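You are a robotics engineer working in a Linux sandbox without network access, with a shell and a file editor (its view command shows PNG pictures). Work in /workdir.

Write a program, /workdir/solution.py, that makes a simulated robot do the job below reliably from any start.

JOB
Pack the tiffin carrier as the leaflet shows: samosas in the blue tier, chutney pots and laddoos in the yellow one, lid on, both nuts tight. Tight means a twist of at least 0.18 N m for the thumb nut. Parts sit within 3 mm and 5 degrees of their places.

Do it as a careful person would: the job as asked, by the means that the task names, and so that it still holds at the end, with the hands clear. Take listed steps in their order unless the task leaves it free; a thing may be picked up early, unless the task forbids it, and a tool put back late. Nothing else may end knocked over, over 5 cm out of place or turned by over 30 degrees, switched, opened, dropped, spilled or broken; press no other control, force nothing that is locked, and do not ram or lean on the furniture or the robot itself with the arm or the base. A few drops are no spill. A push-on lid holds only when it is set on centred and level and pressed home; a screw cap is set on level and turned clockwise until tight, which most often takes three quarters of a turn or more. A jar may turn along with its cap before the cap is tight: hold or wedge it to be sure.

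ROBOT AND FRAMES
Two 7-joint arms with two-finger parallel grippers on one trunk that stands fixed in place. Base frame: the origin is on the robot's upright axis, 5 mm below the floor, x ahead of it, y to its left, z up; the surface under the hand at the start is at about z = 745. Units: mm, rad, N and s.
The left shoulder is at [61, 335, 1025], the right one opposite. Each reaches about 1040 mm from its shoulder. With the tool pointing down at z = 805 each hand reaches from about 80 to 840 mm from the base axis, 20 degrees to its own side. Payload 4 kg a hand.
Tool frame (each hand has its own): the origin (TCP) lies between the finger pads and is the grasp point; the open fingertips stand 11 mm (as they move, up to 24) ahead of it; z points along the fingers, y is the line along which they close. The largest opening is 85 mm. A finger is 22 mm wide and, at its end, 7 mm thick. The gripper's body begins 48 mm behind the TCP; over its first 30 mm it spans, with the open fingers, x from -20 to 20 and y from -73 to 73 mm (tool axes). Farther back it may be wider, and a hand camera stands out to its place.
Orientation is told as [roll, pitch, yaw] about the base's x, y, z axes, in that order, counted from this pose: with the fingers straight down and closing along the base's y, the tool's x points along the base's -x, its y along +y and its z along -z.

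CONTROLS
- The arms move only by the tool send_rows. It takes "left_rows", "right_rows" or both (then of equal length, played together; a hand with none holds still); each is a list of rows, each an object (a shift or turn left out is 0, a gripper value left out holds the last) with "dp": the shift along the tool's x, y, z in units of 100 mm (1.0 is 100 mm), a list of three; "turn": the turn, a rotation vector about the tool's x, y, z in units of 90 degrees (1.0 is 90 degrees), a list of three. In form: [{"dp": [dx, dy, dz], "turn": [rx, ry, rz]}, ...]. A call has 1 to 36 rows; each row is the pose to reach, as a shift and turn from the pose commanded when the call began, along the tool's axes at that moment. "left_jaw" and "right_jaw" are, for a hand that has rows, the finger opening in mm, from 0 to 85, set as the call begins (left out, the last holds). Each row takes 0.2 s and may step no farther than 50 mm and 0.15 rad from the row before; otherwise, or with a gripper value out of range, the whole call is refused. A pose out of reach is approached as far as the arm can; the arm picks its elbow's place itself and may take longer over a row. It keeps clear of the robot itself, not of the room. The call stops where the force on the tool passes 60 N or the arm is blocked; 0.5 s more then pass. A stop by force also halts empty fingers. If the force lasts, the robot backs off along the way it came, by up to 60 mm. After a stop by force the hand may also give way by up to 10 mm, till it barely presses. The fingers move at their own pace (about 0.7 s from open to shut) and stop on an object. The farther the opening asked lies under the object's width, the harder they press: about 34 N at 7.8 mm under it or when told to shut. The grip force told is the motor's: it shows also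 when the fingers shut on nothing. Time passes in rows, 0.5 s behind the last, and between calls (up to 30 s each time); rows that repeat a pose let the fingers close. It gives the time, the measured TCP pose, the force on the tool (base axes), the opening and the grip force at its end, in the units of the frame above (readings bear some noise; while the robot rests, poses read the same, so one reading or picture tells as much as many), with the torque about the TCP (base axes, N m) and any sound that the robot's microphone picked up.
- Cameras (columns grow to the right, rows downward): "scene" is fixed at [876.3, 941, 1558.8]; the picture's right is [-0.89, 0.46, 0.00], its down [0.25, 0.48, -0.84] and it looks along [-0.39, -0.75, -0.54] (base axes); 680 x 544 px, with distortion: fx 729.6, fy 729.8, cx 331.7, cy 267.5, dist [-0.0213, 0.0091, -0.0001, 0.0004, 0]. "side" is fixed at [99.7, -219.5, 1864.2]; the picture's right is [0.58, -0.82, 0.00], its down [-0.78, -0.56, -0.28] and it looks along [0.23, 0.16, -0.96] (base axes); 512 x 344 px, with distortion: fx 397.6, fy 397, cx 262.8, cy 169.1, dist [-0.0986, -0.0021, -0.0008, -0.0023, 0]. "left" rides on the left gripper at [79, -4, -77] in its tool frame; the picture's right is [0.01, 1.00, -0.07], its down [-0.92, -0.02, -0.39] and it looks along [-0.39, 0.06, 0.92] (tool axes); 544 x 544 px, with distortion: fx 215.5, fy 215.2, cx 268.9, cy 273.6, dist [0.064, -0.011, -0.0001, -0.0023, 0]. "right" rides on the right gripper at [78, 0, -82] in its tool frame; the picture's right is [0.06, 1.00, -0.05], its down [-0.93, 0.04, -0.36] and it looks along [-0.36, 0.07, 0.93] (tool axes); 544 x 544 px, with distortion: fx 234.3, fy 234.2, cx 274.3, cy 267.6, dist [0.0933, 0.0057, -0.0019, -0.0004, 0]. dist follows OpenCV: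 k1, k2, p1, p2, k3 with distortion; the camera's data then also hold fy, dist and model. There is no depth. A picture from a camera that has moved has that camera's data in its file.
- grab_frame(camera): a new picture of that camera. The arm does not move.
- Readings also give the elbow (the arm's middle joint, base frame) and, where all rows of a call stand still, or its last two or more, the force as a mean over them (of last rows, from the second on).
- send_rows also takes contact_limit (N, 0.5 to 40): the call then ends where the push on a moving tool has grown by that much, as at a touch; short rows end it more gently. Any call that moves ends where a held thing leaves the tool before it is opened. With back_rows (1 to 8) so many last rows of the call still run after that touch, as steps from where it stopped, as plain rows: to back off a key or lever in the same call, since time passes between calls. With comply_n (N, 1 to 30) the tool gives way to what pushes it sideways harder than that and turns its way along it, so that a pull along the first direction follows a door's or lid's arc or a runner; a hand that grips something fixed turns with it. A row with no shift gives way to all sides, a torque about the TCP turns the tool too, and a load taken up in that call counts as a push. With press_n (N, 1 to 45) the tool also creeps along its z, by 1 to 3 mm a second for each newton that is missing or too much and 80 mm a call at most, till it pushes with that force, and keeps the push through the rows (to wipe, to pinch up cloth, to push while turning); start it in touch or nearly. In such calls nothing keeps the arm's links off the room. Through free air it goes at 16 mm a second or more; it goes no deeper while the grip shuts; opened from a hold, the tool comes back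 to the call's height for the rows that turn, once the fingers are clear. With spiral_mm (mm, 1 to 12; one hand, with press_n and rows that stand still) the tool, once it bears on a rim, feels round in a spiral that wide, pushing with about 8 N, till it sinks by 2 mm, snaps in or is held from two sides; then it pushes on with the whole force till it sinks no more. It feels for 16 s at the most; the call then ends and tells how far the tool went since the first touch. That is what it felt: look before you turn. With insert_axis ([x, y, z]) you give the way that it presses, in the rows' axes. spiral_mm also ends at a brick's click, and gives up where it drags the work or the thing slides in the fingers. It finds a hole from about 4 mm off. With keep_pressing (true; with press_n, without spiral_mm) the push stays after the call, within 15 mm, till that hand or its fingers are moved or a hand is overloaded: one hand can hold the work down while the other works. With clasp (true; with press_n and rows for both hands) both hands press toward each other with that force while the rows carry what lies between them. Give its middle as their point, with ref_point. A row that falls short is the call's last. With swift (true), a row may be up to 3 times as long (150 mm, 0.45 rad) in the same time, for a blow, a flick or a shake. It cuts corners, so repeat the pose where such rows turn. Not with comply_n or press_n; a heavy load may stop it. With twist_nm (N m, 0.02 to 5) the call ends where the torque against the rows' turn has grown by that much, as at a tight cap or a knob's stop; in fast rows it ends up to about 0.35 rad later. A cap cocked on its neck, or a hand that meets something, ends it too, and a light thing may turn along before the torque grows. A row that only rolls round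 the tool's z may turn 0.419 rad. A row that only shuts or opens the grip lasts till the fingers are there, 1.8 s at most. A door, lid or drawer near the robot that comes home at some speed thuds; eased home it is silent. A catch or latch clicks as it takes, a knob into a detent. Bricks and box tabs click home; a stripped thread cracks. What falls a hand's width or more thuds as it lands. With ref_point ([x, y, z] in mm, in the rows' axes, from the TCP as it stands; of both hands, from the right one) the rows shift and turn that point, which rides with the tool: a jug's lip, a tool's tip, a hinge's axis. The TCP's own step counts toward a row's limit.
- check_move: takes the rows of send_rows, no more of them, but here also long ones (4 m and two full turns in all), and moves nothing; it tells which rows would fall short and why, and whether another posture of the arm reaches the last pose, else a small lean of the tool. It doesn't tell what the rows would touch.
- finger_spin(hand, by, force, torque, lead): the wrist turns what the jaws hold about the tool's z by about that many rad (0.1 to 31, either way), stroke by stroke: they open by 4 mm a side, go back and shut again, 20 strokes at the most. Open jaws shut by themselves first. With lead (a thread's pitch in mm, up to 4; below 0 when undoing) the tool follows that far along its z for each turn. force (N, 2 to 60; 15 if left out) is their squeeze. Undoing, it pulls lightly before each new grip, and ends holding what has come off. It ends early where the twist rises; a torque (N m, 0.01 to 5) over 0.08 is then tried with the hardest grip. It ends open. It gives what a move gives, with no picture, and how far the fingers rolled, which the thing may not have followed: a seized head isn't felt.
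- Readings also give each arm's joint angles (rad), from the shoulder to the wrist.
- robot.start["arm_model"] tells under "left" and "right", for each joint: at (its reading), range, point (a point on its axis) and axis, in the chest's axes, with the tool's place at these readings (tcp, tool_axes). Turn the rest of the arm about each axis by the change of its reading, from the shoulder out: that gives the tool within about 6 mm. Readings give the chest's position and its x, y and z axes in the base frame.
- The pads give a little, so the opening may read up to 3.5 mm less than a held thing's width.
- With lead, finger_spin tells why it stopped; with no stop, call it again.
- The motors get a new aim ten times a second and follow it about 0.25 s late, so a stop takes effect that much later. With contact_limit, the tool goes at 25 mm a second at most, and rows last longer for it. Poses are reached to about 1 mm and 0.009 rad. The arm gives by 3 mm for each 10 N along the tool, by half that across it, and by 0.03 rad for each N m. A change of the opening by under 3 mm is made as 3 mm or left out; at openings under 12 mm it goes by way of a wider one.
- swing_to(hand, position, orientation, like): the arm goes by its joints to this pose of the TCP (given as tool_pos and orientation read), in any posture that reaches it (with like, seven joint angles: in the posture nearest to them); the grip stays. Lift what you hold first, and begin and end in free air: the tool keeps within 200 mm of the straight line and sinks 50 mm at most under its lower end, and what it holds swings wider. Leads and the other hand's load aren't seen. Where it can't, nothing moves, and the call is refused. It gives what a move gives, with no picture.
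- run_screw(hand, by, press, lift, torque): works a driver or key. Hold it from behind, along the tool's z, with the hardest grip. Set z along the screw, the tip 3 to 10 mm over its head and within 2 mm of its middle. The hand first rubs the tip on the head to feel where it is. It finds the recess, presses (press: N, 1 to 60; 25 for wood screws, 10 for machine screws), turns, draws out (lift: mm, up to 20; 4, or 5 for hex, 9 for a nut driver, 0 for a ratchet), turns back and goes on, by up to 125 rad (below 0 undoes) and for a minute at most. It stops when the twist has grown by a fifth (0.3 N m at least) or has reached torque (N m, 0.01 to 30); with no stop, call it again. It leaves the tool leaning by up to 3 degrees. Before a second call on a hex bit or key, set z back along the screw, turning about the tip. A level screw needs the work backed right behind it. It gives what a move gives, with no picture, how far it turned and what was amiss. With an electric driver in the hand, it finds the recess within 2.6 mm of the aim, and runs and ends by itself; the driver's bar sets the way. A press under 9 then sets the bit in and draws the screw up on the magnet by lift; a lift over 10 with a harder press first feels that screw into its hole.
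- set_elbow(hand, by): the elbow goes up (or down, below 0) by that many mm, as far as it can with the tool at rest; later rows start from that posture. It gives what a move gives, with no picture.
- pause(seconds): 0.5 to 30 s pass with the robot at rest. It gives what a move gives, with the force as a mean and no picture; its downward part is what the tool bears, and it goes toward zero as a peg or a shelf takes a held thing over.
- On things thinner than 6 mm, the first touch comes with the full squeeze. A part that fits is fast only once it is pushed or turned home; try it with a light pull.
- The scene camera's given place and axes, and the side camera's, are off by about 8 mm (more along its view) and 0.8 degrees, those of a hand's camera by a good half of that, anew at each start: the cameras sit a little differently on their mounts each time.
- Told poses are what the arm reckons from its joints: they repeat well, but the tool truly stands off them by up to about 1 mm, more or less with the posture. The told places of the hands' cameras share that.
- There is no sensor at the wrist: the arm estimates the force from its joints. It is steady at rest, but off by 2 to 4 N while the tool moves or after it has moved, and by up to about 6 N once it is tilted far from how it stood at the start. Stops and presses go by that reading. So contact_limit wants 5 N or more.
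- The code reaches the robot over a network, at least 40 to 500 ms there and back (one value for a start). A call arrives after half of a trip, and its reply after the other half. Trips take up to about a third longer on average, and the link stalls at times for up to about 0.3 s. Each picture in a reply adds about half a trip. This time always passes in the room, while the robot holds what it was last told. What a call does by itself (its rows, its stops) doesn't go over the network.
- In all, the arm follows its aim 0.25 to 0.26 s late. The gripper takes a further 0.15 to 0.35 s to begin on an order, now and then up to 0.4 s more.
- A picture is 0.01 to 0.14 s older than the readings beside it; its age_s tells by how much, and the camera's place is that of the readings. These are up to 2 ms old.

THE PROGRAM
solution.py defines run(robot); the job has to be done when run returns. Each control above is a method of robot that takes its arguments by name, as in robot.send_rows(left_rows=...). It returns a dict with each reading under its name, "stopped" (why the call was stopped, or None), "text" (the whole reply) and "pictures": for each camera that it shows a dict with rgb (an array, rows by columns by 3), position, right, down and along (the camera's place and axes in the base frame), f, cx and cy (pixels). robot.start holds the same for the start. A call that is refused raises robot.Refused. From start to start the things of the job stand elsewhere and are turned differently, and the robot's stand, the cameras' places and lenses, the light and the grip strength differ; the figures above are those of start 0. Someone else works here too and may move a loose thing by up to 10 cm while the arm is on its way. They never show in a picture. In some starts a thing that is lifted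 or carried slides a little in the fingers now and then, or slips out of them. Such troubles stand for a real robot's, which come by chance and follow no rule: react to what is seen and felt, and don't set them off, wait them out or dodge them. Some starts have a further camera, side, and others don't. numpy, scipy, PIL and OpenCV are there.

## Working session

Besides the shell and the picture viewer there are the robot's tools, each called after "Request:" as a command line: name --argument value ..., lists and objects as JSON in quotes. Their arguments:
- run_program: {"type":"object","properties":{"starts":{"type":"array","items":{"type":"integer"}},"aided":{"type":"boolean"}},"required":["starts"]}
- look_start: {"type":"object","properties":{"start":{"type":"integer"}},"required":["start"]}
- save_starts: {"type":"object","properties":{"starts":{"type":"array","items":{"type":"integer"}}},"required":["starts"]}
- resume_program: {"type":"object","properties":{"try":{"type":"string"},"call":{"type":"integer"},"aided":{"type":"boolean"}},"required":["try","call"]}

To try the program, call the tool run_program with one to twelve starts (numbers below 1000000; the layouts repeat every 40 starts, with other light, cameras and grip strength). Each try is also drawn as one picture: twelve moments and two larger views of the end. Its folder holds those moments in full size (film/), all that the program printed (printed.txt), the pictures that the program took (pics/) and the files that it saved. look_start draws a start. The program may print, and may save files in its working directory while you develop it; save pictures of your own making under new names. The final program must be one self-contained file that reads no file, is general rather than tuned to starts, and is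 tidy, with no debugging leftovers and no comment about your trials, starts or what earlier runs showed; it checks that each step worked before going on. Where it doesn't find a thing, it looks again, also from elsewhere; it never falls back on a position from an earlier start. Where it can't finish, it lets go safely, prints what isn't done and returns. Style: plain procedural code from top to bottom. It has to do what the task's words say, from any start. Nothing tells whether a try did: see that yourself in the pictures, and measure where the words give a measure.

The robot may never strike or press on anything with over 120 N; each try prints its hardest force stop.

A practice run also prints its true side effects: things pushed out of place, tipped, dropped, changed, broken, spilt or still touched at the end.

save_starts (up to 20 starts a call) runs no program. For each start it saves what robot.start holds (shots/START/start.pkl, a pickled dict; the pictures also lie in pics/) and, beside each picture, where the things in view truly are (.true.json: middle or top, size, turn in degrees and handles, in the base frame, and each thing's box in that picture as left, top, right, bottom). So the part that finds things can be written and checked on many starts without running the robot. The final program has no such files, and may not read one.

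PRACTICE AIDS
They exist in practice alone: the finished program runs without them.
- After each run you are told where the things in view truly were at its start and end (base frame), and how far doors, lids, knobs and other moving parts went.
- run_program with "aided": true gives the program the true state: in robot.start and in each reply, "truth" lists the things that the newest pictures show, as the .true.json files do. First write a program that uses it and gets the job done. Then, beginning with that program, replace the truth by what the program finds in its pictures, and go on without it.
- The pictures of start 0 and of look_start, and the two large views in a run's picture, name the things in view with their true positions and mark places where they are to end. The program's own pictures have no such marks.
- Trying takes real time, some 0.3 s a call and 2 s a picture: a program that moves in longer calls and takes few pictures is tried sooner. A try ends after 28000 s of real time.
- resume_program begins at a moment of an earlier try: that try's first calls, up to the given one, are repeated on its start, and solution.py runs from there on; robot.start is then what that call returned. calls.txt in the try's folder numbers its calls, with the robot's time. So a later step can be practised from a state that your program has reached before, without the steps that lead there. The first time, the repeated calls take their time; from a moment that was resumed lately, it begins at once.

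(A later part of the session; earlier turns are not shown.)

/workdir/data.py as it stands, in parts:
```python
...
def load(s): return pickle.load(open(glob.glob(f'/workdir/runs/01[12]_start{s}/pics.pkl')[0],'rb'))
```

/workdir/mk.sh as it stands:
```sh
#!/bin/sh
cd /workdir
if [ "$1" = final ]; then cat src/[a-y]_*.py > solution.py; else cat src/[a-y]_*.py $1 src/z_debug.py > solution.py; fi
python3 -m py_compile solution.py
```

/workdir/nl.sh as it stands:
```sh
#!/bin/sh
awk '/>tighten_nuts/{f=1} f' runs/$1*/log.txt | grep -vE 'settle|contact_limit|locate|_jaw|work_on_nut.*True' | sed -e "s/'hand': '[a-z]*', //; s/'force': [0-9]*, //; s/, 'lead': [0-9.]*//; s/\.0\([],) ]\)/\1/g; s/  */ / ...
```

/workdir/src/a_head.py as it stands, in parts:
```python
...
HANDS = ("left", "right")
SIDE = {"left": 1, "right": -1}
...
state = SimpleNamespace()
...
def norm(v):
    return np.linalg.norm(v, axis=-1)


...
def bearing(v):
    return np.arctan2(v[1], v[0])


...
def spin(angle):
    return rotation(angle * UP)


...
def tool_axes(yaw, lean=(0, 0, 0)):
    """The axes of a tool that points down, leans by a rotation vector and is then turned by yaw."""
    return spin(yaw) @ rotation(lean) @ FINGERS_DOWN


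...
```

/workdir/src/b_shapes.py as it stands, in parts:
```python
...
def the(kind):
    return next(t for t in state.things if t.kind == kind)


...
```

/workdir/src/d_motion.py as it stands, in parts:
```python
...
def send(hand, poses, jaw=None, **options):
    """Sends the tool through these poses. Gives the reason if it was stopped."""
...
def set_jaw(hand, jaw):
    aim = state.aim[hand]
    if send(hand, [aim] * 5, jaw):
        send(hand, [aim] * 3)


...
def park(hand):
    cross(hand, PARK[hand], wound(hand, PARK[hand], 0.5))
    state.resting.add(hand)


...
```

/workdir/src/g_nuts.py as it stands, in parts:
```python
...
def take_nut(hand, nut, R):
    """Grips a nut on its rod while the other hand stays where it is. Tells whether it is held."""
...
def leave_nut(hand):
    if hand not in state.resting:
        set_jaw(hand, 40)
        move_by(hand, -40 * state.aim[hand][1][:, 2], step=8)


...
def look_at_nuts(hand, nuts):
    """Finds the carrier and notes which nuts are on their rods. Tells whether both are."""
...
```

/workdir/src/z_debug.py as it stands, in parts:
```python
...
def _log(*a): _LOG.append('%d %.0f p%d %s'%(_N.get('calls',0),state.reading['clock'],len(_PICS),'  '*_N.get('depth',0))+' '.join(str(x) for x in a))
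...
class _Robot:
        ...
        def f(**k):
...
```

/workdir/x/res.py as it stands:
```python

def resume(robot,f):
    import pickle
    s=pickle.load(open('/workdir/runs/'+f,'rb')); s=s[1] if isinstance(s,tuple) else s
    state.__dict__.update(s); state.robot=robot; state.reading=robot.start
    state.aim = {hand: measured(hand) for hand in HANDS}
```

Request:
run_program --starts '[2,6,3,10,12,13,17,42]' --aided true

```text
start 2: the program ran to its end; ended at 630 s after 408 calls; force stops 0; side effects: none; picture: runs/028_start2/film.png
truly, at the start (base frame, mm): tiffin frame middle [555.0, -103.0, 794.0], turned -95.0 degrees; blue tier middle [599.0, 239.0, 761.0], turned -109.0 degrees; yellow tier middle [584.0, -441.0, 761.0], turned 33.0 degrees; samosa middle [415.0, 59.0, 752.0], turned 168.0 degrees; samosa middle [430.0, -44.0, 752.0], turned -15.0 degrees; samosa middle [388.0, -141.0, 752.0], turned 13.0 degrees; samosa middle [405.0, -240.0, 752.0], turned -170.0 degrees; chutney pot middle [525.0, 65.0, 757.0], turned -158.0 degrees; laddoo middle [596.0, 58.0, 757.0], turned -153.0 degrees; chutney pot middle [392.0, 243.0, 757.0], turned -88.0 degrees; laddoo middle [449.0, 317.0, 750.0], turned -165.0 degrees; tiffin lid middle [360.0, -409.0, 761.0], turned -111.0 degrees; thumb nut middle [374.0, 120.0, 748.0], turned 138.0 degrees; thumb nut middle [629.0, -166.0, 748.0], turned 99.0 degrees; grey pastry board middle [479.0, -118.0, 737.0], turned -91.0 degrees
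truly, at the end (base frame, mm): tiffin frame middle [544.0, -89.0, 794.0], turned -96.0 degrees; blue tier middle [545.0, -88.0, 769.0], turned -96.0 degrees; yellow tier middle [545.0, -88.0, 809.0], turned 84.0 degrees; samosa middle [571.0, -60.0, 763.0], turned 72.0 degrees; samosa middle [525.0, -54.0, 763.0], turned -80.0 degrees; samosa middle [565.0, -123.0, 763.0], turned 99.0 degrees; samosa middle [518.0, -117.0, 763.0], turned -110.0 degrees; chutney pot middle [573.0, -122.0, 808.0], turned -118.0 degrees; laddoo middle [512.0, -115.0, 808.0], turned -174.0 degrees; chutney pot middle [517.0, -54.0, 808.0], turned -78.0 degrees; laddoo middle [438.0, 233.0, 758.0], turned 112.0 degrees; tiffin lid middle [360.0, -409.0, 761.0], turned -111.0 degrees; thumb nut middle [374.0, 120.0, 748.0], turned 138.0 degrees; thumb nut middle [629.0, -166.0, 748.0], turned 99.0 degrees; grey pastry board middle [479.0, -118.0, 737.0], turned -91.0 degrees
     ~~~~~~~~~^^^^^^^^^^^^^^^^^^^^^^^^^^^^^^^^^^^^^^^^^^^^^^^^^^
  File "solution.py", line 516, in sightings
    for p in candidates(kind, pics, centre, extent, most):
             ~~~~~~~~~~^^^^^^^^^^^^^^^^^^^^^^^^^^^^^^^^^^
  File "solution.py", line 465, in candidates
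    return (grid[peaks] - lift * UP)[np.argsort(-value[peaks])[:most]]
            ~~~~^^^^^^^
IndexError: boolean index did not match indexed array along axis 0; size of axis is 220 but size of corresponding boolean axis is 4

cpu 31 {'fit_in_hand!': 2, 'set_down': 1, 'settle': 9, 'locate!': 1, 'unwind': 2}

start 6: the program ran to its end; ended at 1654 s after 769 calls; force stops 0; side effects: none; picture: runs/028_start6/film.png
truly, at the start (base frame, mm): tiffin frame middle [538.0, 45.0, 804.0], turned -79.0 degrees; blue tier middle [419.0, -238.0, 771.0], turned 46.0 degrees; yellow tier middle [624.0, -209.0, 771.0], turned -77.0 degrees; samosa middle [374.0, 159.0, 762.0], turned 55.0 degrees; samosa middle [307.0, 188.0, 762.0], turned 95.0 degrees; samosa middle [359.0, -60.0, 762.0], turned -143.0 degrees; samosa middle [335.0, 108.0, 762.0], turned -100.0 degrees; chutney pot middle [413.0, 427.0, 764.0], turned -54.0 degrees; laddoo middle [279.0, 442.0, 760.0], turned -29.0 degrees; chutney pot middle [365.0, 295.0, 767.0], turned -23.0 degrees; laddoo middle [405.0, 257.0, 767.0], turned 3.0 degrees; tiffin lid middle [524.0, 300.0, 771.0], turned 98.0 degrees; thumb nut middle [320.0, 2.0, 758.0], turned -133.0 degrees; thumb nut middle [616.0, 187.0, 758.0], turned -42.0 degrees; grey pastry board middle [475.0, 27.0, 748.0], turned -82.0 degrees
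truly, at the end (base frame, mm): tiffin frame middle [540.0, 45.0, 804.0], turned -80.0 degrees; blue tier middle [541.0, 46.0, 779.0], turned 100.0 degrees; yellow tier middle [540.0, 46.0, 818.0], turned -80.0 degrees; samosa middle [507.0, 63.0, 773.0], turned 175.0 degrees; samosa middle [570.0, 17.0, 773.0], turned 115.0 degrees; samosa middle [523.0, 12.0, 773.0], turned -93.0 degrees; samosa middle [567.0, 75.0, 773.0], turned -154.0 degrees; chutney pot middle [575.0, 21.0, 818.0], turned 2.0 degrees; laddoo middle [565.0, 80.0, 818.0], turned -1.0 degrees; chutney pot middle [504.0, 71.0, 818.0], turned -13.0 degrees; laddoo middle [516.0, 11.0, 818.0], turned 13.0 degrees; tiffin lid middle [540.0, 45.0, 858.0], turned 100.0 degrees; thumb nut middle [526.0, 130.0, 851.0], turned -157.0 degrees; thumb nut middle [555.0, -40.0, 851.0], turned -102.0 degrees
The tiffin carrier is packed and both nuts are tight.
cpu 37 {'settle': 23, 'locate!': 1, 'pick_up!': 2, 'set_down': 3, 'unwind': 2}

start 3: the program ran to its end; ended at 1590 s after 689 calls; force stops 0; side effects: none; picture: runs/028_start3/film.png
truly, at the start (base frame, mm): tiffin frame middle [524.0, -133.0, 811.0], turned -93.0 degrees; blue tier middle [531.0, -395.0, 777.0], turned 58.0 degrees; yellow tier middle [361.0, -394.0, 777.0], turned 88.0 degrees; samosa middle [663.0, -64.0, 767.0], turned -83.0 degrees; samosa middle [399.0, -98.0, 767.0], turned 158.0 degrees; samosa middle [348.0, -218.0, 767.0], turned -109.0 degrees; samosa middle [653.0, -249.0, 761.0], turned 1.0 degrees; chutney pot middle [358.0, 120.0, 773.0], turned -138.0 degrees; laddoo middle [421.0, 14.0, 773.0], turned 110.0 degrees; chutney pot middle [418.0, 264.0, 773.0], turned -171.0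 degrees; laddoo middle [448.0, 164.0, 773.0], turned 95.0 degrees; tiffin lid middle [568.0, 116.0, 777.0], turned 140.0 degrees; thumb nut middle [567.0, -1.0, 764.0], turned -66.0 degrees; thumb nut middle [635.0, -156.0, 764.0], turned 144.0 degrees; grey pastry board middle [474.0, -118.0, 753.0], turned -95.0 degrees; tiffin carrier leaflet middle [831.0, -109.0, 878.0], turned -90.0 degrees
truly, at the end (base frame, mm): tiffin frame middle [520.0, -113.0, 811.0], turned -93.0 degrees; blue tier middle [520.0, -113.0, 785.0], turned 87.0 degrees; yellow tier middle [520.0, -113.0, 826.0], turned 87.0 degrees; samosa middle [491.0, -86.0, 779.0], turned 164.0 degrees; samosa middle [543.0, -146.0, 779.0], turned 104.0 degrees; samosa middle [553.0, -90.0, 779.0], turned -167.0 degrees; samosa middle [488.0, -136.0, 779.0], turned 10.0 degrees; chutney pot middle [551.0, -146.0, 825.0], turned -173.0 degrees; laddoo middle [499.0, -138.0, 825.0], turned 42.0 degrees; chutney pot middle [491.0, -80.0, 825.0], turned 126.0 degrees; laddoo middle [568.0, -84.0, 825.0], turned 120.0 degrees; tiffin lid middle [520.0, -113.0, 866.0], turned 87.0 degrees; thumb nut middle [525.0, -25.0, 859.0], turned -110.0 degrees; thumb nut middle [516.0, -202.0, 859.0], turned -168.0 degrees; grey pastry board middle [474.0, -118.0, 753.0], turned -95.0 degrees
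The tiffin carrier is packed and both nuts are tight.
cpu 38 {'set_down': 2, 'settle': 26, 'pick_up!': 3, 'fit_in_hand!': 1}

start 10: the program ran to its end; ended at 1616 s after 743 calls; force stops 0; side effects: none; picture: runs/028_start10/film.png
truly, at the start (base frame, mm): tiffin frame middle [729.0, -93.0, 808.0], turned -97.0 degrees; blue tier middle [584.0, -344.0, 773.0], turned 15.0 degrees; yellow tier middle [830.0, -414.0, 773.0], turned 163.0 degrees; samosa middle [640.0, 76.0, 763.0], turned 164.0 degrees; samosa middle [593.0, -16.0, 763.0], turned -159.0 degrees; samosa middle [804.0, -295.0, 763.0], turned -153.0 degrees; samosa middle [566.0, -189.0, 763.0], turned 91.0 degrees; chutney pot middle [688.0, 312.0, 765.0], turned 63.0 degrees; laddoo middle [699.0, 162.0, 769.0], turned 64.0 degrees; chutney pot middle [638.0, 194.0, 769.0], turned -136.0 degrees; laddoo middle [644.0, 140.0, 769.0], turned -113.0 degrees; tiffin lid middle [814.0, 154.0, 773.0], turned -137.0 degrees; thumb nut middle [567.0, 192.0, 760.0], turned -173.0 degrees; thumb nut middle [755.0, -211.0, 760.0], turned 11.0 degrees; grey pastry board middle [695.0, -83.0, 748.0], turned -96.0 degrees
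truly, at the end (base frame, mm): tiffin frame middle [589.0, -25.0, 808.0], turned -62.0 degrees; blue tier middle [589.0, -24.0, 781.0], turned 118.0 degrees; yellow tier middle [590.0, -25.0, 822.0], turned 118.0 degrees; samosa middle [542.0, -9.0, 775.0], turned 73.0 degrees; samosa middle [575.0, -71.0, 775.0], turned 161.0 degrees; samosa middle [604.0, 24.0, 775.0], turned -15.0 degrees; samosa middle [627.0, -41.0, 775.0], turned 133.0 degrees; chutney pot middle [634.0, -39.0, 822.0], turned -12.0 degrees; laddoo middle [603.0, 18.0, 822.0], turned 122.0 degrees; chutney pot middle [546.0, -12.0, 822.0], turned 100.0 degrees; laddoo middle [577.0, -69.0, 822.0], turned -86.0 degrees; tiffin lid middle [589.0, -26.0, 863.0], turned 118.0 degrees; thumb nut middle [547.0, 54.0, 856.0], turned -141.0 degrees; thumb nut middle [632.0, -104.0, 857.0], turned -80.0 degrees
The tiffin carrier is packed and both nuts are tight.
cpu 37 {'set_down': 5, 'settle': 25}

start 12: the program ran to its end; ended at 1492 s after 625 calls; force stops 0; side effects: none; picture: runs/028_start12/film.png
truly, at the start (base frame, mm): tiffin frame middle [490.0, -196.0, 809.0], turned -82.0 degrees; blue tier middle [338.0, -438.0, 775.0], turned 68.0 degrees; yellow tier middle [551.0, 113.0, 775.0], turned 38.0 degrees; samosa middle [342.0, -37.0, 766.0], turned -87.0 degrees; samosa middle [335.0, -111.0, 766.0], turned 5.0 degrees; samosa middle [324.0, -209.0, 766.0], turned 35.0 degrees; samosa middle [332.0, -306.0, 766.0], turned -172.0 degrees; chutney pot middle [337.0, 52.0, 771.0], turned -11.0 degrees; laddoo middle [341.0, 258.0, 763.0], turned -53.0 degrees; chutney pot middle [353.0, 112.0, 771.0], turned -48.0 degrees; laddoo middle [423.0, 133.0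, 771.0], turned -28.0 degrees; tiffin lid middle [619.0, -494.0, 775.0], turned 9.0 degrees; thumb nut middle [275.0, -109.0, 762.0], turned -53.0 degrees; thumb nut middle [639.0, -120.0, 755.0], turned 142.0 degrees; grey pastry board middle [446.0, -177.0, 751.0], turned -89.0 degrees
truly, at the end (base frame, mm): tiffin frame middle [472.0, -165.0, 809.0], turned -81.0 degrees; blue tier middle [471.0, -165.0, 783.0], turned 99.0 degrees; yellow tier middle [472.0, -165.0, 824.0], turned 100.0 degrees; samosa middle [454.0, -201.0, 777.0], turned -109.0 degrees; samosa middle [508.0, -183.0, 777.0], turned -5.0 degrees; samosa middle [443.0, -125.0, 777.0], turned -43.0 degrees; samosa middle [499.0, -136.0, 777.0], turned -153.0 degrees; chutney pot middle [436.0, -139.0, 823.0], turned -127.0 degrees; laddoo middle [515.0, -127.0, 823.0], turned -68.0 degrees; chutney pot middle [509.0, -191.0, 823.0], turned -88.0 degrees; laddoo middle [456.0, -187.0, 823.0], turned -96.0 degrees; tiffin lid middle [472.0, -165.0, 864.0], turned 99.0 degrees; thumb nut middle [458.0, -77.0, 857.0], turned 177.0 degrees; thumb nut middle [486.0, -252.0, 857.0], turned 34.0 degrees; grey pastry board middle [446.0, -177.0, 751.0], turned -89.0 degrees
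The tiffin carrier is packed and both nuts are tight.
cpu 37 {'set_down': 1, 'settle': 23}

start 13: the program ran to its end; ended at 285 s after 192 calls; force stops 0; side effects: none; picture: runs/028_start13/film.png
truly, at the start (base frame, mm): tiffin frame middle [489.0, -157.0, 804.0], turned -93.0 degrees; blue tier middle [561.0, 82.0, 771.0], turned -66.0 degrees; yellow tier middle [561.0, -506.0, 771.0], turned 173.0 degrees; samosa middle [341.0, -48.0, 761.0], turned -149.0 degrees; samosa middle [315.0, -120.0, 761.0], turned 77.0 degrees; samosa middle [632.0, -99.0, 761.0], turned -112.0 degrees; samosa middle [339.0, -293.0, 761.0], turned -113.0 degrees; chutney pot middle [345.0, 43.0, 766.0], turned -168.0 degrees; laddoo middle [446.0, 37.0, 766.0], turned 121.0 degrees; chutney pot middle [462.0, 232.0, 762.0], turned 136.0 degrees; laddoo middle [302.0, 205.0, 766.0], turned -151.0 degrees; tiffin lid middle [369.0, -431.0, 770.0], turned 103.0 degrees; thumb nut middle [383.0, 178.0, 758.0], turned -65.0 degrees; thumb nut middle [617.0, -273.0, 758.0], turned 152.0 degrees; grey pastry board middle [460.0, -171.0, 747.0], turned -90.0 degrees; tiffin carrier leaflet middle [803.0, -158.0, 874.0], turned -86.0 degrees
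truly, at the end (base frame, mm): tiffin frame middle [489.0, -157.0, 804.0], turned -93.0 degrees; blue tier middle [489.0, -156.0, 778.0], turned -93.0 degrees; yellow tier middle [561.0, -506.0, 771.0], turned 173.0 degrees; samosa middle [521.0, -134.0, 773.0], turned -168.0 degrees; samosa middle [511.0, -189.0, 773.0], turned 101.0 degrees; samosa middle [632.0, -99.0, 761.0], turned -112.0 degrees; samosa middle [464.0, -185.0, 773.0], turned -109.0 degrees; chutney pot middle [345.0, 43.0, 766.0], turned -168.0 degrees; laddoo middle [446.0, 38.0, 766.0], turned 121.0 degrees; chutney pot middle [462.0, 232.0, 762.0], turned 136.0 degrees; laddoo middle [302.0, 205.0, 766.0], turned -151.0 degrees; tiffin lid middle [369.0, -431.0, 770.0], turned 103.0 degrees; thumb nut middle [383.0, 178.0, 758.0], turned -65.0 degrees; thumb nut middle [617.0, -273.0, 758.0], turned 152.0 degrees; grey pastry board middle [460.0, -171.0, 747.0], turned -90.0 degrees
Not done: the samosas in the blue tier; the yellow tier on the blue one; the chutney pots in the yellow tier; the laddoos in the yellow tier; the lid on; both nuts tight
cpu 24 {'settle': 5, 'pack!': 1}

start 17: the program ran to its end; ended at 1505 s after 753 calls; force stops 0; side effects: none; picture: runs/028_start17/film.png
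truly, at the start (base frame, mm): tiffin frame middle [648.0, -176.0, 812.0], turned -74.0 degrees; blue tier middle [734.0, -450.0, 778.0], turned 71.0 degrees; yellow tier middle [545.0, -439.0, 778.0], turned 61.0 degrees; samosa middle [564.0, -7.0, 768.0], turned 45.0 degrees; samosa middle [479.0, -76.0, 768.0], turned 160.0 degrees; samosa middle [478.0, 41.0, 768.0], turned 19.0 degrees; samosa middle [479.0, -234.0, 768.0], turned 34.0 degrees; chutney pot middle [555.0, 237.0, 771.0], turned -130.0 degrees; laddoo middle [763.0, -57.0, 773.0], turned 126.0 degrees; chutney pot middle [434.0, 210.0, 774.0], turned 26.0 degrees; laddoo middle [513.0, 179.0, 773.0], turned 64.0 degrees; tiffin lid middle [673.0, 105.0, 777.0], turned 54.0 degrees; thumb nut middle [779.0, -194.0, 765.0], turned 176.0 degrees; thumb nut middle [589.0, -314.0, 765.0], turned -4.0 degrees; grey pastry board middle [607.0, -165.0, 754.0], turned -83.0 degrees
truly, at the end (base frame, mm): tiffin frame middle [515.0, -124.0, 812.0], turned -74.0 degrees; blue tier middle [515.0, -124.0, 786.0], turned 106.0 degrees; yellow tier middle [515.0, -125.0, 827.0], turned 106.0 degrees; samosa middle [548.0, -150.0, 780.0], turned 118.0 degrees; samosa middle [482.0, -98.0, 780.0], turned -60.0 degrees; samosa middle [539.0, -90.0, 780.0], turned -148.0 degrees; samosa middle [491.0, -158.0, 780.0], turned 32.0 degrees; chutney pot middle [556.0, -147.0, 827.0], turned -127.0 degrees; laddoo middle [497.0, -163.0, 826.0], turned 97.0 degrees; chutney pot middle [476.0, -102.0, 827.0], turned -3.0 degrees; laddoo middle [538.0, -85.0, 826.0], turned 35.0 degrees; tiffin lid middle [515.0, -124.0, 868.0], turned 106.0 degrees; thumb nut middle [490.0, -38.0, 861.0], turned 148.0 degrees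; thumb nut middle [540.0, -210.0, 861.0], turned 137.0 degrees
The tiffin carrier is packed and both nuts are tight.
cpu 38 {'locate!': 2, 'look_round': 1, 'pick_up!': 1, 'set_down': 6, 'fit_in_hand!': 1, 'settle': 21}

start 42: the program ran to its end; ended at 2158 s after 866 calls; force stops 0; side effects: none; picture: runs/028_start42/film.png
truly, at the start (base frame, mm): tiffin frame middle [555.0, -103.0, 794.0], turned -95.0 degrees; blue tier middle [599.0, 239.0, 761.0], turned -109.0 degrees; yellow tier middle [584.0, -441.0, 761.0], turned 33.0 degrees; samosa middle [415.0, 59.0, 752.0], turned 168.0 degrees; samosa middle [430.0, -44.0, 752.0], turned -15.0 degrees; samosa middle [388.0, -141.0, 752.0], turned 13.0 degrees; samosa middle [405.0, -240.0, 752.0], turned -170.0 degrees; chutney pot middle [525.0, 65.0, 757.0], turned -158.0 degrees; laddoo middle [596.0, 58.0, 757.0], turned -153.0 degrees; chutney pot middle [392.0, 243.0, 757.0], turned -88.0 degrees; laddoo middle [439.0, 311.0, 750.0], turned -175.0 degrees; tiffin lid middle [360.0, -409.0, 761.0], turned -111.0 degrees; thumb nut middle [374.0, 120.0, 748.0], turned 138.0 degrees; thumb nut middle [629.0, -166.0, 748.0], turned 99.0 degrees; grey pastry board middle [479.0, -118.0, 737.0], turned -91.0 degrees; tiffin carrier leaflet middle [838.0, 6.0, 861.0], turned -93.0 degrees
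truly, at the end (base frame, mm): tiffin frame middle [545.0, -89.0, 794.0], turned -94.0 degrees; blue tier middle [545.0, -89.0, 769.0], turned -94.0 degrees; yellow tier middle [545.0, -89.0, 809.0], turned 86.0 degrees; samosa middle [518.0, -121.0, 763.0], turned -111.0 degrees; samosa middle [524.0, -56.0, 763.0], turned -78.0 degrees; samosa middle [567.0, -124.0, 763.0], turned 100.0 degrees; samosa middle [577.0, -68.0, 763.0], turned -170.0 degrees; chutney pot middle [574.0, -122.0, 808.0], turned -117.0 degrees; laddoo middle [513.0, -117.0, 808.0], turned -157.0 degrees; chutney pot middle [516.0, -56.0, 808.0], turned -122.0 degrees; laddoo middle [576.0, -61.0, 808.0], turned -18.0 degrees; tiffin lid middle [545.0, -89.0, 848.0], turned -93.0 degrees; thumb nut middle [539.0, -175.0, 841.0], turned -39.0 degrees; thumb nut middle [550.0, -2.0, 841.0], turned -37.0 degrees; grey pastry board middle [479.0, -118.0, 737.0], turned -91.0 degrees
The tiffin carrier is packed and both nuts are tight.
cpu 36 {'set_down': 2, 'settle': 28, 'nudge!': 1, 'close_gently!': 1, 'pick_up!': 2, 'locate!': 2}
```

```bash
cd /workdir && cat > ev.py <<'E'
import sys,glob,pickle,numpy as np
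np.set_printoptions(precision=1,suppress=True,linewidth=200)
def hd(a): return np.array([np.cos(a),np.sin(a)])
def errs(tr,s):
    g=lambda n:[q for q in tr if q['name']==n]; out={}
    for n,tier,angs,r in (('samosa','blue tier',(45,135,225,315),42.2),('chutney pot','yellow tier',(45,225),43.35),('laddoo','yellow tier',(135,315),43.0)):
        T=g(tier)
        if not T: continue
        T=T[0]
        for q in g(n):
            c=np.array(q['centre'][:2],float)-T['centre'][:2]; y=q['yaw']+90
            if n=='samosa': c-=5.65*s*hd(np.radians(y))
            if np.hypot(*c)>75 or not -12<q['centre'][2]-T['centre'][2]<8: continue
            a=min(angs,key=lambda a:np.hypot(*(c-r*s*hd(np.radians(a+T['yaw']))))); b=np.radians(a+T['yaw']); e=c-r*s*hd(b)
            out[n[0]+str(a)]=np.array([e@hd(b),e@hd(b+np.pi/2),(y-a-T['yaw']+60)%120-60 if n=='samosa' else 0,q['tilt']])
    return out
for pat in sys.argv[1:]:
  for d in sorted(glob.glob('/workdir/runs/'+pat+('' if 'start' in pat else '*'))):
    P,S=pickle.load(open(d+'/dbg.pkl','rb')); last={}; hist={}; ev=[]
    for c in P:
        for k,e in errs(c['truth'],S['scale']).items():
            if k in last and (np.hypot(*(e-last[k])[:2])>2.3 or abs(e-last[k])[2:].max()>2.5): ev.append('  call %d %s %s -> %s'%(c['call'],k,last[k],e)); hist[k]=[]; last[k]=e
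            last.setdefault(k,e); hist.setdefault(k,[]).append(e)
    F={k:np.mean(v[-12:],0) for k,v in hist.items()}
    print(d[14:],' '.join('%s %.1f/%.0f%s'%(k[0],np.hypot(*e[:2]),abs(e[2:]).max(),'!!' if np.hypot(*e[:2])>2.7 or abs(e[2:]).max()>4 else '') for k,e in F.items()))
    if ev: print('\n'.join(ev[:12]))
E
python3 ev.py 028
```

```text
028_start10 s 1.1/0 s 0.3/0 s 1.4/2 s 0.5/2 c 0.9/0 c 0.9/0 l 0.5/0 l 0.1/0
028_start12 s 1.9/1 s 11.1/22!! s 3.4/13!! s 1.2/2 c 0.7/0 c 0.9/0 l 16.7/0!! l 17.3/0!!
  call 557 s135 [0.6 2.1 1.  0. ] -> [ -1.5   2.5 -10.    0. ]
  call 557 s45 [-1.4 -0.4  2.   0. ] -> [ 1.4 -6.2 15.   0. ]
  call 557 l315 [-0.6 -0.5  0.   0. ] -> [12.3 -9.7  0.   0. ]
  call 557 l135 [-0.6 -0.5  0.   0. ] -> [-17.6   0.8   0.    0. ]
  call 565 s225 [-1.2 -0.5  1.   0. ] -> [-0.3  2.3  1.   0. ]
  call 565 s45 [ 1.4 -6.2 15.   0. ] -> [  2.8 -10.2  21.    0. ]
  call 565 l315 [12.3 -9.7  0.   0. ] -> [ 11.8 -12.    0.    0. ]
  call 578 s135 [ -1.5   2.5 -10.    0. ] -> [ -3.   2. -13.   0.]
028_start13 s 0.9/1 s 1.2/0 s 1.8/1
  call 158 s135 [-1.3 -2.8  3.   0. ] -> [-1.2 -0.1  0.   0. ]
028_start17 s 1.7/3 s 1.0/1 s 0.7/1 s 1.9/1 c 1.1/0 c 1.1/0 l 3.9/0!! l 1.2/0
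  call 707 l135 [0.2 1.  0.  0. ] -> [-3.   2.7  0.   0. ]
028_start2 s 1.1/1 s 1.6/0 s 1.6/3 s 0.7/1 c 0.6/0 c 0.6/0 l 0.6/0
028_start3 s 1.2/2 s 1.1/2 s 1.4/2 s 1.0/1 c 1.2/0 c 0.8/0 l 13.1/0!! l 15.7/0!!
  call 622 s135 [0.7 1.6 1.  0. ] -> [-1.1  0.6 -2.   0. ]
  call 622 l135 [0.4 0.2 0.  0. ] -> [-11.9   5.9   0.    0. ]
  call 622 l315 [-1.   0.1  0.   0. ] -> [12.2 -9.1  0.   0. ]
028_start42 s 1.3/1 s 1.8/1 s 2.2/1 s 1.2/1 c 0.5/0 c 0.6/0 l 0.7/0 l 1.4/0
  call 288 s315 [1.1 3.  2.  0. ] -> [ 2.4  1.6 -1.   0. ]
028_start6 s 1.7/0 s 1.0/2 s 0.6/1 s 2.5/0 c 0.8/0 c 0.5/0 l 0.7/0 l 1.1/0
```

```bash
cd /workdir && for s in 3 12 17; do ./nl.sh 028_start$s 150 | grep -v take_nut | tail -n +13 | sed -e 's/ \[[0-9., -]*\] F/ F/; s/ w [0-9.]* [0-9.]*//' | head -32; echo; done
```

```text
576     [520, -113] y-93 nuts[(861, 345), (862, 285)] [[805, 846], [846, 886]] j1.03
577 . r {'by': 11.9, 'torque': 0.14} F [1, -0.5, -1.3] T -0.1 j-1.08 r 11.938 s 5
579     [520, -113] y-93 nuts[(861, 345), (860, 321)] [[805, 846], [846, 886]] j1.03
588 look gaps[2.8 1.7] turns[5. 5.9] TRUE [520, -113] y-93 nuts[(861, 345), (860, 321)] [[805, 846], [846, 886]]
600 . l {'by': 11.3, 'torque': 0.14} F [-0.8, -0.1, 0] T -0.02 j2.49 r 11.31 s 5
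602     [520, -113] y-93 nuts[(859, 56), (860, 318)] [[805, 846], [846, 886]] j0.83
611 look gaps[1.5 1.9] turns[6.8 5.9] TRUE [520, -113] y-93 nuts[(859, 56), (860, 318)] [[805, 846], [846, 886]]
620 . r {'by': 11.3, 'torque': 0.14} F [-0.1, 0.1, -1.2] T -0.02 j-1.21 r 6.824 s 4 REACHED
622     [520, -113] y-93 nuts[(859, 53), (859, 283)] [[805, 846], [846, 886]] j1.16
631 look gaps[1.4 0.7] turns[6.8 7. ] TRUE [520, -113] y-93 nuts[(859, 47), (859, 284)] [[805, 846], [846, 886]]
641 . l {'by': 12.6, 'torque': 0.14} F [-0.5, 1.4, 1.2] T -0.03 j1.17 r 0.035 s 2 REACHED
643     [521, -113] y-93 nuts[(859, 30), (859, 285)] [[805, 846], [846, 886]] j0.95
644 . l {'by': 0.45, 'torque': 0.33} F [-1.1, 0.4, 0.2] T 0.01 j1.31 r 0.454 s 1
646     [521, -113] y-93 nuts[(859, 5), (859, 285)] [[805, 846], [846, 886]] j0.90
647 . l {'by': 0.45, 'torque': 0.33} F [0, 0.8, -0.8] T 0.01 j1.27 r 0.157 s 2 REACHED
649     [521, -113] y-93 nuts[(859, 350), (859, 285)] [[805, 846], [846, 886]] j0.90
650 . l {'by': 0.45, 'torque': 0.33} F [-1.3, -0.6, -1.1] T -0.06 j0.93 r 0.017 s 2 REACHED
652     [521, -113] y-93 nuts[(859, 343), (859, 285)] [[805, 846], [846, 886]] j0.90
661 look gaps[1.2 1.1] turns[6.9 7. ] TRUE [521, -113] y-93 nuts[(859, 343), (859, 285)] [[805, 846], [846, 886]]
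671 . r {'by': 0.45, 'torque': 0.33} F [0.9, -0.1, -1.9] T -0.01 j1.32 r 0.017 s 2 REACHED
673     [520, -113] y-93 nuts[(859, 343), (859, 285)] [[805, 846], [846, 886]] j1.34
674 . r {'by': 0.45, 'torque': 0.33} F [1.1, 0.9, -1.6] T 0.02 j1.29 r 0.017 s 2 REACHED
676     [520, -113] y-93 nuts[(859, 343), (859, 285)] [[805, 846], [846, 886]] j1.33
685 look gaps[1.1 0.4] turns[6.9 7. ] TRUE [520, -113] y-93 nuts[(859, 343), (859, 285)] [[805, 846], [846, 886]]
685 tighten_nuts = True 

554     [466, -166] y-83 nuts[(857, 345), (858, 225)] [[803, 845], [844, 885]] j1.29
555 . r {'by': 11.9, 'torque': 0.14} F [0.2, -0.9, 1.3] T 0.05 j-1.97 r 7.854 s 4 REACHED
557     [469, -165] y-81 nuts[(858, 343), (857, 104)] [[803, 844], [844, 884]] j1.28
567 look gaps[1. 1.1] turns[5. 5.2] TRUE [473, -164] y-80 nuts[(857, 310), (857, 114)] [[803, 844], [844, 884]]
576 . l {'by': 12.6, 'torque': 0.14} F [-0.8, 0.9, -2] T 0.25 j0.61 r 0.017 s 2 REACHED
578     [473, -165] y-80 nuts[(857, 303), (857, 114)] [[803, 844], [844, 884]] j0.60
579 . l {'by': 0.45, 'torque': 0.33} F [0.3, -0.2, -2] T 0.18 j0.95 r 0.454 s 2
581     [473, -164] y-81 nuts[(857, 279), (857, 115)] [[803, 844], [844, 884]] j0.57
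582 . l {'by': 0.45, 'torque': 0.33} F [0.8, 0.7, -2.2] T 0.09 j0.80 r 0.157 s 2 REACHED
584     [472, -165] y-80 nuts[(857, 261), (857, 114)] [[803, 844], [844, 884]] j0.58
585 . l {'by': 0.45, 'torque': 0.33} F [-0.7, 0, -2.5] T 0.16 j0.58 r 0 s 2 REACHED
587     [472, -165] y-80 nuts[(857, 258), (857, 114)] [[803, 844], [844, 884]] j0.57
596 look gaps[1.2 1.1] turns[5.1 5.2] TRUE [472, -165] y-80 nuts[(857, 258), (857, 114)] [[803, 844], [844, 884]]
606 . r {'by': 0.45, 'torque': 0.33} F [-0.4, 1.1, 1.6] T -0.07 j1.52 r 0.017 s 2 REACHED
608     [472, -165] y-81 nuts[(857, 259), (857, 115)] [[803, 844], [844, 884]] j1.54
609 . r {'by': 0.45, 'torque': 0.33} F [0.2, -1.1, 1.4] T -0.09 j1.51 r 0.017 s 2 REACHED
611     [472, -165] y-81 nuts[(857, 258), (857, 115)] [[803, 844], [844, 884]] j1.53
621 look gaps[1.2 1. ] turns[5.1 5.3] TRUE [472, -165] y-81 nuts[(857, 258), (857, 115)] [[803, 844], [844, 884]]
621 tighten_nuts = True 

681     [515, -124] y-74 nuts[(862, 115), (863, 74)] [[806, 848], [848, 888]] j1.35
682 . r {'by': 11.9, 'torque': 0.14} F [1.8, -0.8, -0.2] T 0.1 j-1.08 r 9.966 s 5 REACHED
684     [515, -124] y-74 nuts[(862, 115), (861, 207)] [[806, 848], [848, 889]] j1.34
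694 look gaps[1.6 0.8] turns[5. 5.6] TRUE [515, -124] y-74 nuts[(862, 115), (861, 207)] [[806, 848], [848, 889]]
705 . l {'by': 12.6, 'torque': 0.14} F [-3.4, 2, -0.4] T 0.11 j0.92 r 3.142 s 4 REACHED
707     [515, -124] y-74 nuts[(861, 265), (861, 207)] [[806, 848], [848, 888]] j0.59
708 . l {'by': 0.45, 'torque': 0.33} F [-2.9, -0.2, 1.1] T 0.23 j0.95 r 0.454 s 1
710     [516, -124] y-74 nuts[(861, 240), (861, 207)] [[806, 848], [848, 888]] j0.56
711 . l {'by': 0.45, 'torque': 0.33} F [-2.8, 2.1, 0.1] T 0.07 j0.68 r 0.017 s 2 REACHED
713     [516, -124] y-74 nuts[(861, 233), (861, 207)] [[806, 848], [848, 888]] j0.55
714 . l {'by': 0.45, 'torque': 0.33} F [-2.4, 2.4, 0] T 0.23 j0.74 r 0.14 s 2 REACHED
716     [515, -125] y-74 nuts[(861, 221), (861, 207)] [[806, 848], [848, 888]] j0.56
725 look gaps[0.9 0.3] turns[5.6 5.6] TRUE [515, -125] y-74 nuts[(861, 221), (861, 208)] [[806, 848], [848, 888]]
735 . r {'by': 0.45, 'torque': 0.33} F [2.6, 0.2, -0.6] T 0.14 j1.55 r 0 s 2 REACHED
737     [515, -124] y-74 nuts[(861, 221), (861, 209)] [[806, 848], [848, 888]] j1.56
738 . r {'by': 0.45, 'torque': 0.33} F [1.1, 0.2, -0.4] T 0.05 j1.55 r 0.017 s 2 REACHED
740     [515, -124] y-74 nuts[(861, 222), (861, 212)] [[806, 848], [848, 888]] j1.55
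749 look gaps[0.2 1.2] turns[5.6 5.6] TRUE [515, -124] y-74 nuts[(861, 222), (861, 211)] [[806, 848], [848, 888]]
749 tighten_nuts = True 
```

```bash
cd /workdir && ls runs/028_start12/ | tr '\n' ' '; ls runs/028_start3/ | tr '\n' ' '; cat >> x/res.py <<'E'
_F0={}
def show(h,*pre):
    tr=state.robot.grab_frame(camera=h)['truth']; f=[q for q in tr if 'frame' in q['name']][0]; Rf=spin(np.radians(f['yaw']))
    food=np.array([((np.array(q['centre'])-f['centre'])@Rf)[:2] for q in tr if q['name'] in ('samosa','laddoo')])
    if len(food)==6: _F0.setdefault('f',food); food=norm(food-_F0['f']).round()
    _log('SHOW',*pre,'F',state.reading[h+'_wrist_force'],'T',state.reading[h+'_torque'][2],f['centre'][:2],f['yaw'],'nuts',[(q['centre'][2],(q['yaw']-f['yaw'])%360) for q in tr if 'thumb' in q['name']],[(*q['foot_top_z'],q['tilt']) for q in tr if q['name'] in ('yellow tier','tiffin lid')],food)
def roll(hand,a,step=0.14,**k):
    p,R=state.aim[hand]; n=int(np.ceil(abs(a)/step))
    return send(hand,[(p,spin(-a*min(i,n)/n)@R) for i in range(1,n+2)],**k)
E
cat > sh.sh <<'E'
#!/bin/sh
grep -h "SHOW\|Error" runs/$1*/log.txt | sed -e 's/^\([0-9]*\) [0-9]* p[0-9]* *SHOW/\1/; s/\.0\([],) ]\)/\1/g; s/\. / /g; s/\.\]/]/g; s/  */ /g; s/,//g' | cut -c1-${2:-170}
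E
chmod +x sh.sh; cat x/res.py > x/nut6.py; cat >> x/nut6.py <<'E'
def run(robot):
    _T['limit']=260; _T['tlimit']=600
    resume(robot,'028_start12/dbg.pkl'); state.resting=set()
    h='right'; show(h,'start')
    for k in range(4):
        set_jaw(h,0)
        for i in range(2 if k<2 else 6):
            roll(h,1.05 if k<2 else 0.35,0.07); show(h,k,i)
        set_jaw(h,38); show(h,'open'); roll(h,-2.1)
    for k in range(3):
        state.reading=robot.pause(seconds=3); show(h,'pause')
E
./mk.sh x/nut6.py
```

```text
calls.txt dbg.pkl film film.png log.txt pics printed.txt solution.py state_254.pkl state_283.pkl state_349.pkl state_421.pkl state_451.pkl state_503.pkl state_59.pkl state_87.pkl calls.txt dbg.pkl film film.png log.txt pics printed.txt solution.py state_271.pkl state_302.pkl state_360.pkl state_437.pkl state_467.pkl state_518.pkl state_58.pkl state_86.pkl 
```

Request:
resume_program --try "028_start12" --call 554 --aided true

```text
start 12: the program ran to its end; ended at 1335 s after 55 calls; force stops 0; side effects: tiffin nut is still touched; tiffin nut is still touched; picture: runs/029_start12/film.png
truly, at the start (base frame, mm): tiffin frame middle [490.0, -196.0, 809.0], turned -82.0 degrees; blue tier middle [338.0, -438.0, 775.0], turned 68.0 degrees; yellow tier middle [551.0, 113.0, 775.0], turned 38.0 degrees; samosa middle [342.0, -37.0, 766.0], turned -87.0 degrees; samosa middle [335.0, -111.0, 766.0], turned 5.0 degrees; samosa middle [324.0, -209.0, 766.0], turned 35.0 degrees; samosa middle [332.0, -306.0, 766.0], turned -172.0 degrees; chutney pot middle [337.0, 52.0, 771.0], turned -11.0 degrees; laddoo middle [341.0, 258.0, 763.0], turned -53.0 degrees; chutney pot middle [353.0, 112.0, 771.0], turned -48.0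 degrees; laddoo middle [423.0, 133.0, 771.0], turned -28.0 degrees; tiffin lid middle [619.0, -494.0, 775.0], turned 9.0 degrees; thumb nut middle [275.0, -109.0, 762.0], turned -53.0 degrees; thumb nut middle [639.0, -120.0, 755.0], turned 142.0 degrees; grey pastry board middle [446.0, -177.0, 751.0], turned -89.0 degrees
truly, at the end (base frame, mm): tiffin frame middle [469.0, -165.0, 809.0], turned -81.0 degrees; blue tier middle [469.0, -165.0, 783.0], turned 99.0 degrees; yellow tier middle [469.0, -166.0, 824.0], turned 99.0 degrees; samosa middle [452.0, -202.0, 777.0], turned -105.0 degrees; samosa middle [508.0, -183.0, 777.0], turned -5.0 degrees; samosa middle [441.0, -126.0, 777.0], turned -42.0 degrees; samosa middle [497.0, -137.0, 777.0], turned -154.0 degrees; chutney pot middle [434.0, -140.0, 823.0], turned -127.0 degrees; laddoo middle [511.0, -126.0, 823.0], turned -68.0 degrees; chutney pot middle [506.0, -191.0, 823.0], turned -82.0 degrees; laddoo middle [454.0, -188.0, 823.0], turned -96.0 degrees; tiffin lid middle [469.0, -165.0, 864.0], turned 99.0 degrees; thumb nut middle [455.0, -78.0, 858.0], turned -98.0 degrees; thumb nut middle [483.0, -252.0, 857.0], turned 18.0 degrees; grey pastry board middle [446.0, -177.0, 751.0], turned -89.0 degrees; tiffin carrier leaflet middle [837.0, -154.0, 879.0], turned -78.0 degrees
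cpu 1 {}
```

```bash
cd /workdir && ./sh.sh 029
```

```text
1 start F [-0.4 -0.3 1] T -0.04 [466 -166] -83 nuts [(857 345) (858 225)] [(803 845 0) (844 885 0)] [0 0 0 0 0 0]
4 0 0 F [-0.6 -1.1 1.8] T 0 [466 -166] -83 nuts [(857 345) (858 165)] [(803 845 0) (844 885 0)] [0 0 0 0 0 0]
6 0 1 F [-0.2 -0.6 1.3] T 0.1 [466 -166] -83 nuts [(857 345) (858 105)] [(803 845 0) (844 885 0)] [0 0 0 0 0 0]
8 open F [-0.2 -0.5 0.4] T 0.07 [466 -166] -83 nuts [(857 345) (858 105)] [(803 845 0) (844 885 0)] [0 0 0 0 0 0]
12 1 0 F [0 -0.1 2.2] T -0.09 [466 -166] -83 nuts [(857 345) (858 45)] [(803 845 0) (844 885 0)] [0 0 0 0 0 0]
14 1 1 F [0.6 0.9 1.1] T -0.13 [466 -166] -83 nuts [(857 345) (858 345)] [(803 845 0) (844 885 0)] [0 0 0 0 0 0]
16 open F [0.8 0.4 0.9] T -0.14 [466 -166] -83 nuts [(857 345) (858 345)] [(803 845 0) (844 885 0)] [0 0 0 0 0 0]
20 2 0 F [-0.5 0.4 1.5] T 0.08 [466 -166] -83 nuts [(857 345) (858 325)] [(803 845 0) (844 885 0)] [0 0 0 0 0 0]
22 2 1 F [-0.1 -0.2 1] T -0.16 [466 -166] -83 nuts [(857 345) (858 305)] [(803 845 0) (844 885 0)] [0 0 0 0 0 0]
24 2 2 F [-0.4 -1.1 1.4] T -0.08 [466 -166] -83 nuts [(857 345) (858 285)] [(803 845 0) (844 885 0)] [0 0 0 0 0 0]
26 2 3 F [-0.9 -0.6 0.8] T -0.07 [466 -166] -83 nuts [(857 345) (858 265)] [(803 845 0) (844 884 0)] [0 0 0 0 0 0]
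28 2 4 F [-1.2 0.1 1.6] T -0.14 [466 -166] -83 nuts [(857 345) (858 245)] [(803 845 0) (844 884 0)] [0 0 0 0 0 0]
30 2 5 F [-0.1 -2.2 2.3] T -0.01 [466 -166] -83 nuts [(857 345) (857 224)] [(803 844 0) (844 884 0)] [0 0 0 0 0 0]
32 open F [-0.3 -2.1 2.3] T 0.01 [466 -166] -83 nuts [(857 345) (857 224)] [(803 844 0) (844 884 0)] [0 0 0 0 0 0]
36 3 0 F [0.9 -0.3 0.6] T -0.12 [466 -166] -83 nuts [(858 345) (857 205)] [(803 844 0) (844 884 0)] [0 0 0 0 0 0]
38 3 1 F [0.2 0.5 1.1] T -0.13 [466 -166] -83 nuts [(858 345) (857 184)] [(803 844 0) (844 884 0)] [0 1 0 0 0 0]
40 3 2 F [0.2 -2.8 1.7] T -0.01 [466 -166] -83 nuts [(857 345) (857 165)] [(803 844 0) (844 884 0)] [1 1 1 1 1 1]
42 3 3 F [0 -1 1.1] T -0.09 [466 -166] -83 nuts [(857 345) (857 144)] [(803 844 0) (844 884 0)] [1 1 1 0 4 8]
44 3 4 F [-0.8 0.5 1.6] T 0.05 [466 -166] -83 nuts [(858 345) (857 124)] [(803 844 0) (844 884 0)] [ 1 1 1 0 10 11]
46 3 5 F [0.2 0.6 1.9] T -0.18 [466 -166] -83 nuts [(858 345) (857 105)] [(803 844 0) (844 884 0)] [ 2 1 1 0 15 12]
48 open F [-0.1 -0.9 1.5] T -0.3 [467 -166] -82 nuts [(858 344) (857 103)] [(803 844 0) (844 884 0)] [ 3 1 4 1 16 14]
51 pause F [0.3 -0.2 0.5] T 0.04 [469 -165] -81 nuts [(858 343) (857 100)] [(803 844 0) (844 884 0)] [ 2 2 7 0 16 16]
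53 pause F [0.2 -0.2 1.4] T 0.03 [469 -165] -81 nuts [(858 343) (857 100)] [(803 844 0) (844 884 0)] [ 2 4 10 1 16 16]
55 pause F [0.1 -0.1 1.4] T 0.03 [469 -165] -81 nuts [(858 343) (857 99)] [(803 844 0) (844 884 0)] [ 3 5 12 1 17 16]
```

```bash
cd /workdir && for s in 6 10 42; do ./nl.sh 028_start$s 150 | grep -v take_nut | tail -n +13 | sed -e 's/ \[[0-9., -]*\] F.* r / r /; s/ j[0-9.]*$//; s/TRUE.*//' | paste -sd' ' | sed -e 's/ [0-9]* \. /\n/g; s/  */ /g; s/.by.: //g; s/.torque.: //g' | cut -c1-170; echo; done
```

```text
693 [539, 45] y-80 nuts[(851, 346), (852, 29)] [[799, 838], [838, 877]]
r {11.9, 0.14} r 6.562 s 4 REACHED 696 [539, 45] y-80 nuts[(851, 346), (851, 346)] [[799, 838], [838, 877]] 706 look gaps[0.8 1. ] turns[5. 5.] 
l {12.6, 0.14} r 0.209 s 2 REACHED 717 [540, 45] y-80 nuts[(851, 320), (851, 345)] [[799, 838], [838, 877]]
l {0.45, 0.33} r 0.454 s 1 720 [540, 45] y-80 nuts[(851, 295), (851, 345)] [[798, 838], [838, 877]]
l {0.45, 0.33} r 0.454 s 2 723 [540, 45] y-80 nuts[(851, 286), (851, 346)] [[798, 838], [838, 877]]
l {0.45, 0.33} r 0.017 s 2 REACHED 726 [540, 45] y-80 nuts[(851, 283), (851, 346)] [[798, 838], [838, 877]]
l {0.45, 0.33} r 0.017 s 2 REACHED 729 [540, 45] y-80 nuts[(851, 282), (851, 346)] [[798, 838], [838, 877]] 738 look gaps[0.6 0.8] turns[5.2 5. ] 
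r {0.45, 0.33} r 0.017 s 2 REACHED 753 [540, 45] y-80 nuts[(851, 282), (851, 338)] [[798, 838], [838, 877]]
r {0.45, 0.33} r 0.017 s 2 REACHED 756 [540, 45] y-80 nuts[(851, 283), (851, 338)] [[798, 838], [838, 877]] 765 look gaps[0.6 0.6] turns[5.2 5. ] 765 tighten_nuts = True 

623 [590, -24] y-61 nuts[(858, 251), (859, 254)] [[802, 843], [843, 884]]
r {11.9, 0.14} r 11.938 s 5 626 [590, -24] y-61 nuts[(858, 252), (857, 290)] [[802, 843], [843, 884]] 636 look gaps[2.6 1.9] turns[5. 5.9] 
l {11.3, 0.14} r 11.31 s 5 650 [590, -24] y-62 nuts[(856, 324), (857, 288)] [[802, 843], [843, 884]] 659 look gaps[0.8 1.5] turns[6.8 5.9] 
r {11.3, 0.14} r 5.096 s 4 REACHED 678 [589, -25] y-62 nuts[(857, 324), (857, 342)] [[802, 843], [843, 884]] 688 look gaps[1.5 1.4] turns[6.8 6.7] 
l {12.6, 0.14} r 0.367 s 2 REACHED 701 [589, -25] y-62 nuts[(856, 290), (857, 343)] [[802, 843], [843, 884]]
l {0.45, 0.33} r 0.017 s 2 REACHED 704 [590, -25] y-62 nuts[(856, 284), (857, 344)] [[802, 843], [843, 884]]
l {0.45, 0.33} r 0.017 s 2 REACHED 707 [589, -25] y-62 nuts[(856, 279), (857, 344)] [[802, 843], [843, 884]] 716 look gaps[0.9 1.2] turns[6.9 6.7] 
r {0.45, 0.33} r 0.017 s 2 REACHED 727 [589, -25] y-62 nuts[(856, 280), (857, 342)] [[802, 843], [843, 884]]
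r {0.45, 0.33} r 0.017 s 2 REACHED 730 [589, -25] y-62 nuts[(856, 281), (857, 342)] [[802, 843], [843, 884]] 739 look gaps[0.6 1.1] turns[6.9 6.7] 739 tighten_nuts = True

748 [544, -88] y-93 nuts[(843, 192), (844, 189)] [[789, 829], [828, 868]]
r {11.9, 0.14} r 11.938 s 5 751 [544, -88] y-93 nuts[(843, 192), (843, 225)] [[789, 829], [828, 868]] 760 look gaps[2.8 2.7] turns[5. 5.9] 
l {11.3, 0.14} r 11.31 s 5 775 [544, -88] y-93 nuts[(842, 264), (843, 225)] [[789, 829], [828, 868]] 785 look gaps[1.3 2.1] turns[6.8 5.9] 
r {11.3, 0.14} r 8.535 s 5 REACHED 799 [545, -88] y-93 nuts[(842, 263), (841, 75)] [[789, 829], [828, 868]] 808 look gaps[1.1 0.9] turns[6.8 7.3] 
l {12.6, 0.14} r 2.321 s 4 REACHED 819 [545, -88] y-93 nuts[(841, 102), (841, 76)] [[789, 828], [828, 867]]
l {0.45, 0.33} r 0.454 s 1 822 [545, -88] y-93 nuts[(841, 77), (841, 76)] [[789, 828], [828, 867]]
l {0.45, 0.33} r 0.279 s 2 REACHED 825 [545, -88] y-94 nuts[(841, 59), (841, 77)] [[789, 829], [828, 867]]
l {0.45, 0.33} r 0.017 s 2 REACHED 828 [545, -88] y-93 nuts[(841, 56), (841, 76)] [[789, 829], [828, 867]] 838 look gaps[0.6 1.3] turns[7.3 7.3] 
r {0.45, 0.33} r 0.14 s 2 REACHED 850 [545, -89] y-94 nuts[(841, 57), (841, 57)] [[789, 828], [828, 867]]
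r {0.45, 0.33} r 0.017 s 2 REACHED 853 [545, -89] y-94 nuts[(841, 57), (841, 55)] [[789, 828], [828, 867]] 862 look gaps[0.6 1.3] turns[7.3 7.3] 862 tighten_nuts = True 
```

```bash
cd /workdir && cat >> x/res.py <<'E'
def both_on():
    nuts = dict(zip(HANDS, sorted((t for t in state.things if t.kind == "nut"), key=lambda t: -t.p[1])))
    state.resting=set(); state.setbacks=0
    for t in nuts.values(): t.turns=0
    for h in HANDS: leave_nut(h)
    look_at_nuts('left',nuts); park('left')
    for h in HANDS:
        out=bearing(nuts[h].p-the('lid').p)
        assert take_nut(h,nuts[h],tool_axes(out+np.pi-SIDE[h]*1.0+0.5))
    return nuts
def strokes(h,n,parts,sign=1):
    for k in range(n):
        if sign<0: set_jaw(h,38); roll(h,1.05)
        set_jaw(h,0)
        for i in range(parts):
            roll(h,sign*1.05/parts,0.1)
            if parts>1: state.reading=state.robot.pause(seconds=1.5)
            show(h,h[0],k,i)
        if sign>0: set_jaw(h,38); roll(h,-1.05)
    set_jaw(h,22)
E
cat x/res.py > x/nut6.py; cat >> x/nut6.py <<'E'
def run(robot):
    _T['limit']=400; _T['tlimit']=600
    resume(robot,'028_start12/state_503.pkl'); both_on(); show('left','start')
    strokes('left',2,3); strokes('right',4,1); strokes('right',3,3)
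    for k in range(2):
        state.reading=robot.pause(seconds=3); show('left','pause')
E
./mk.sh x/nut6.py
```

```text
(no output)
```

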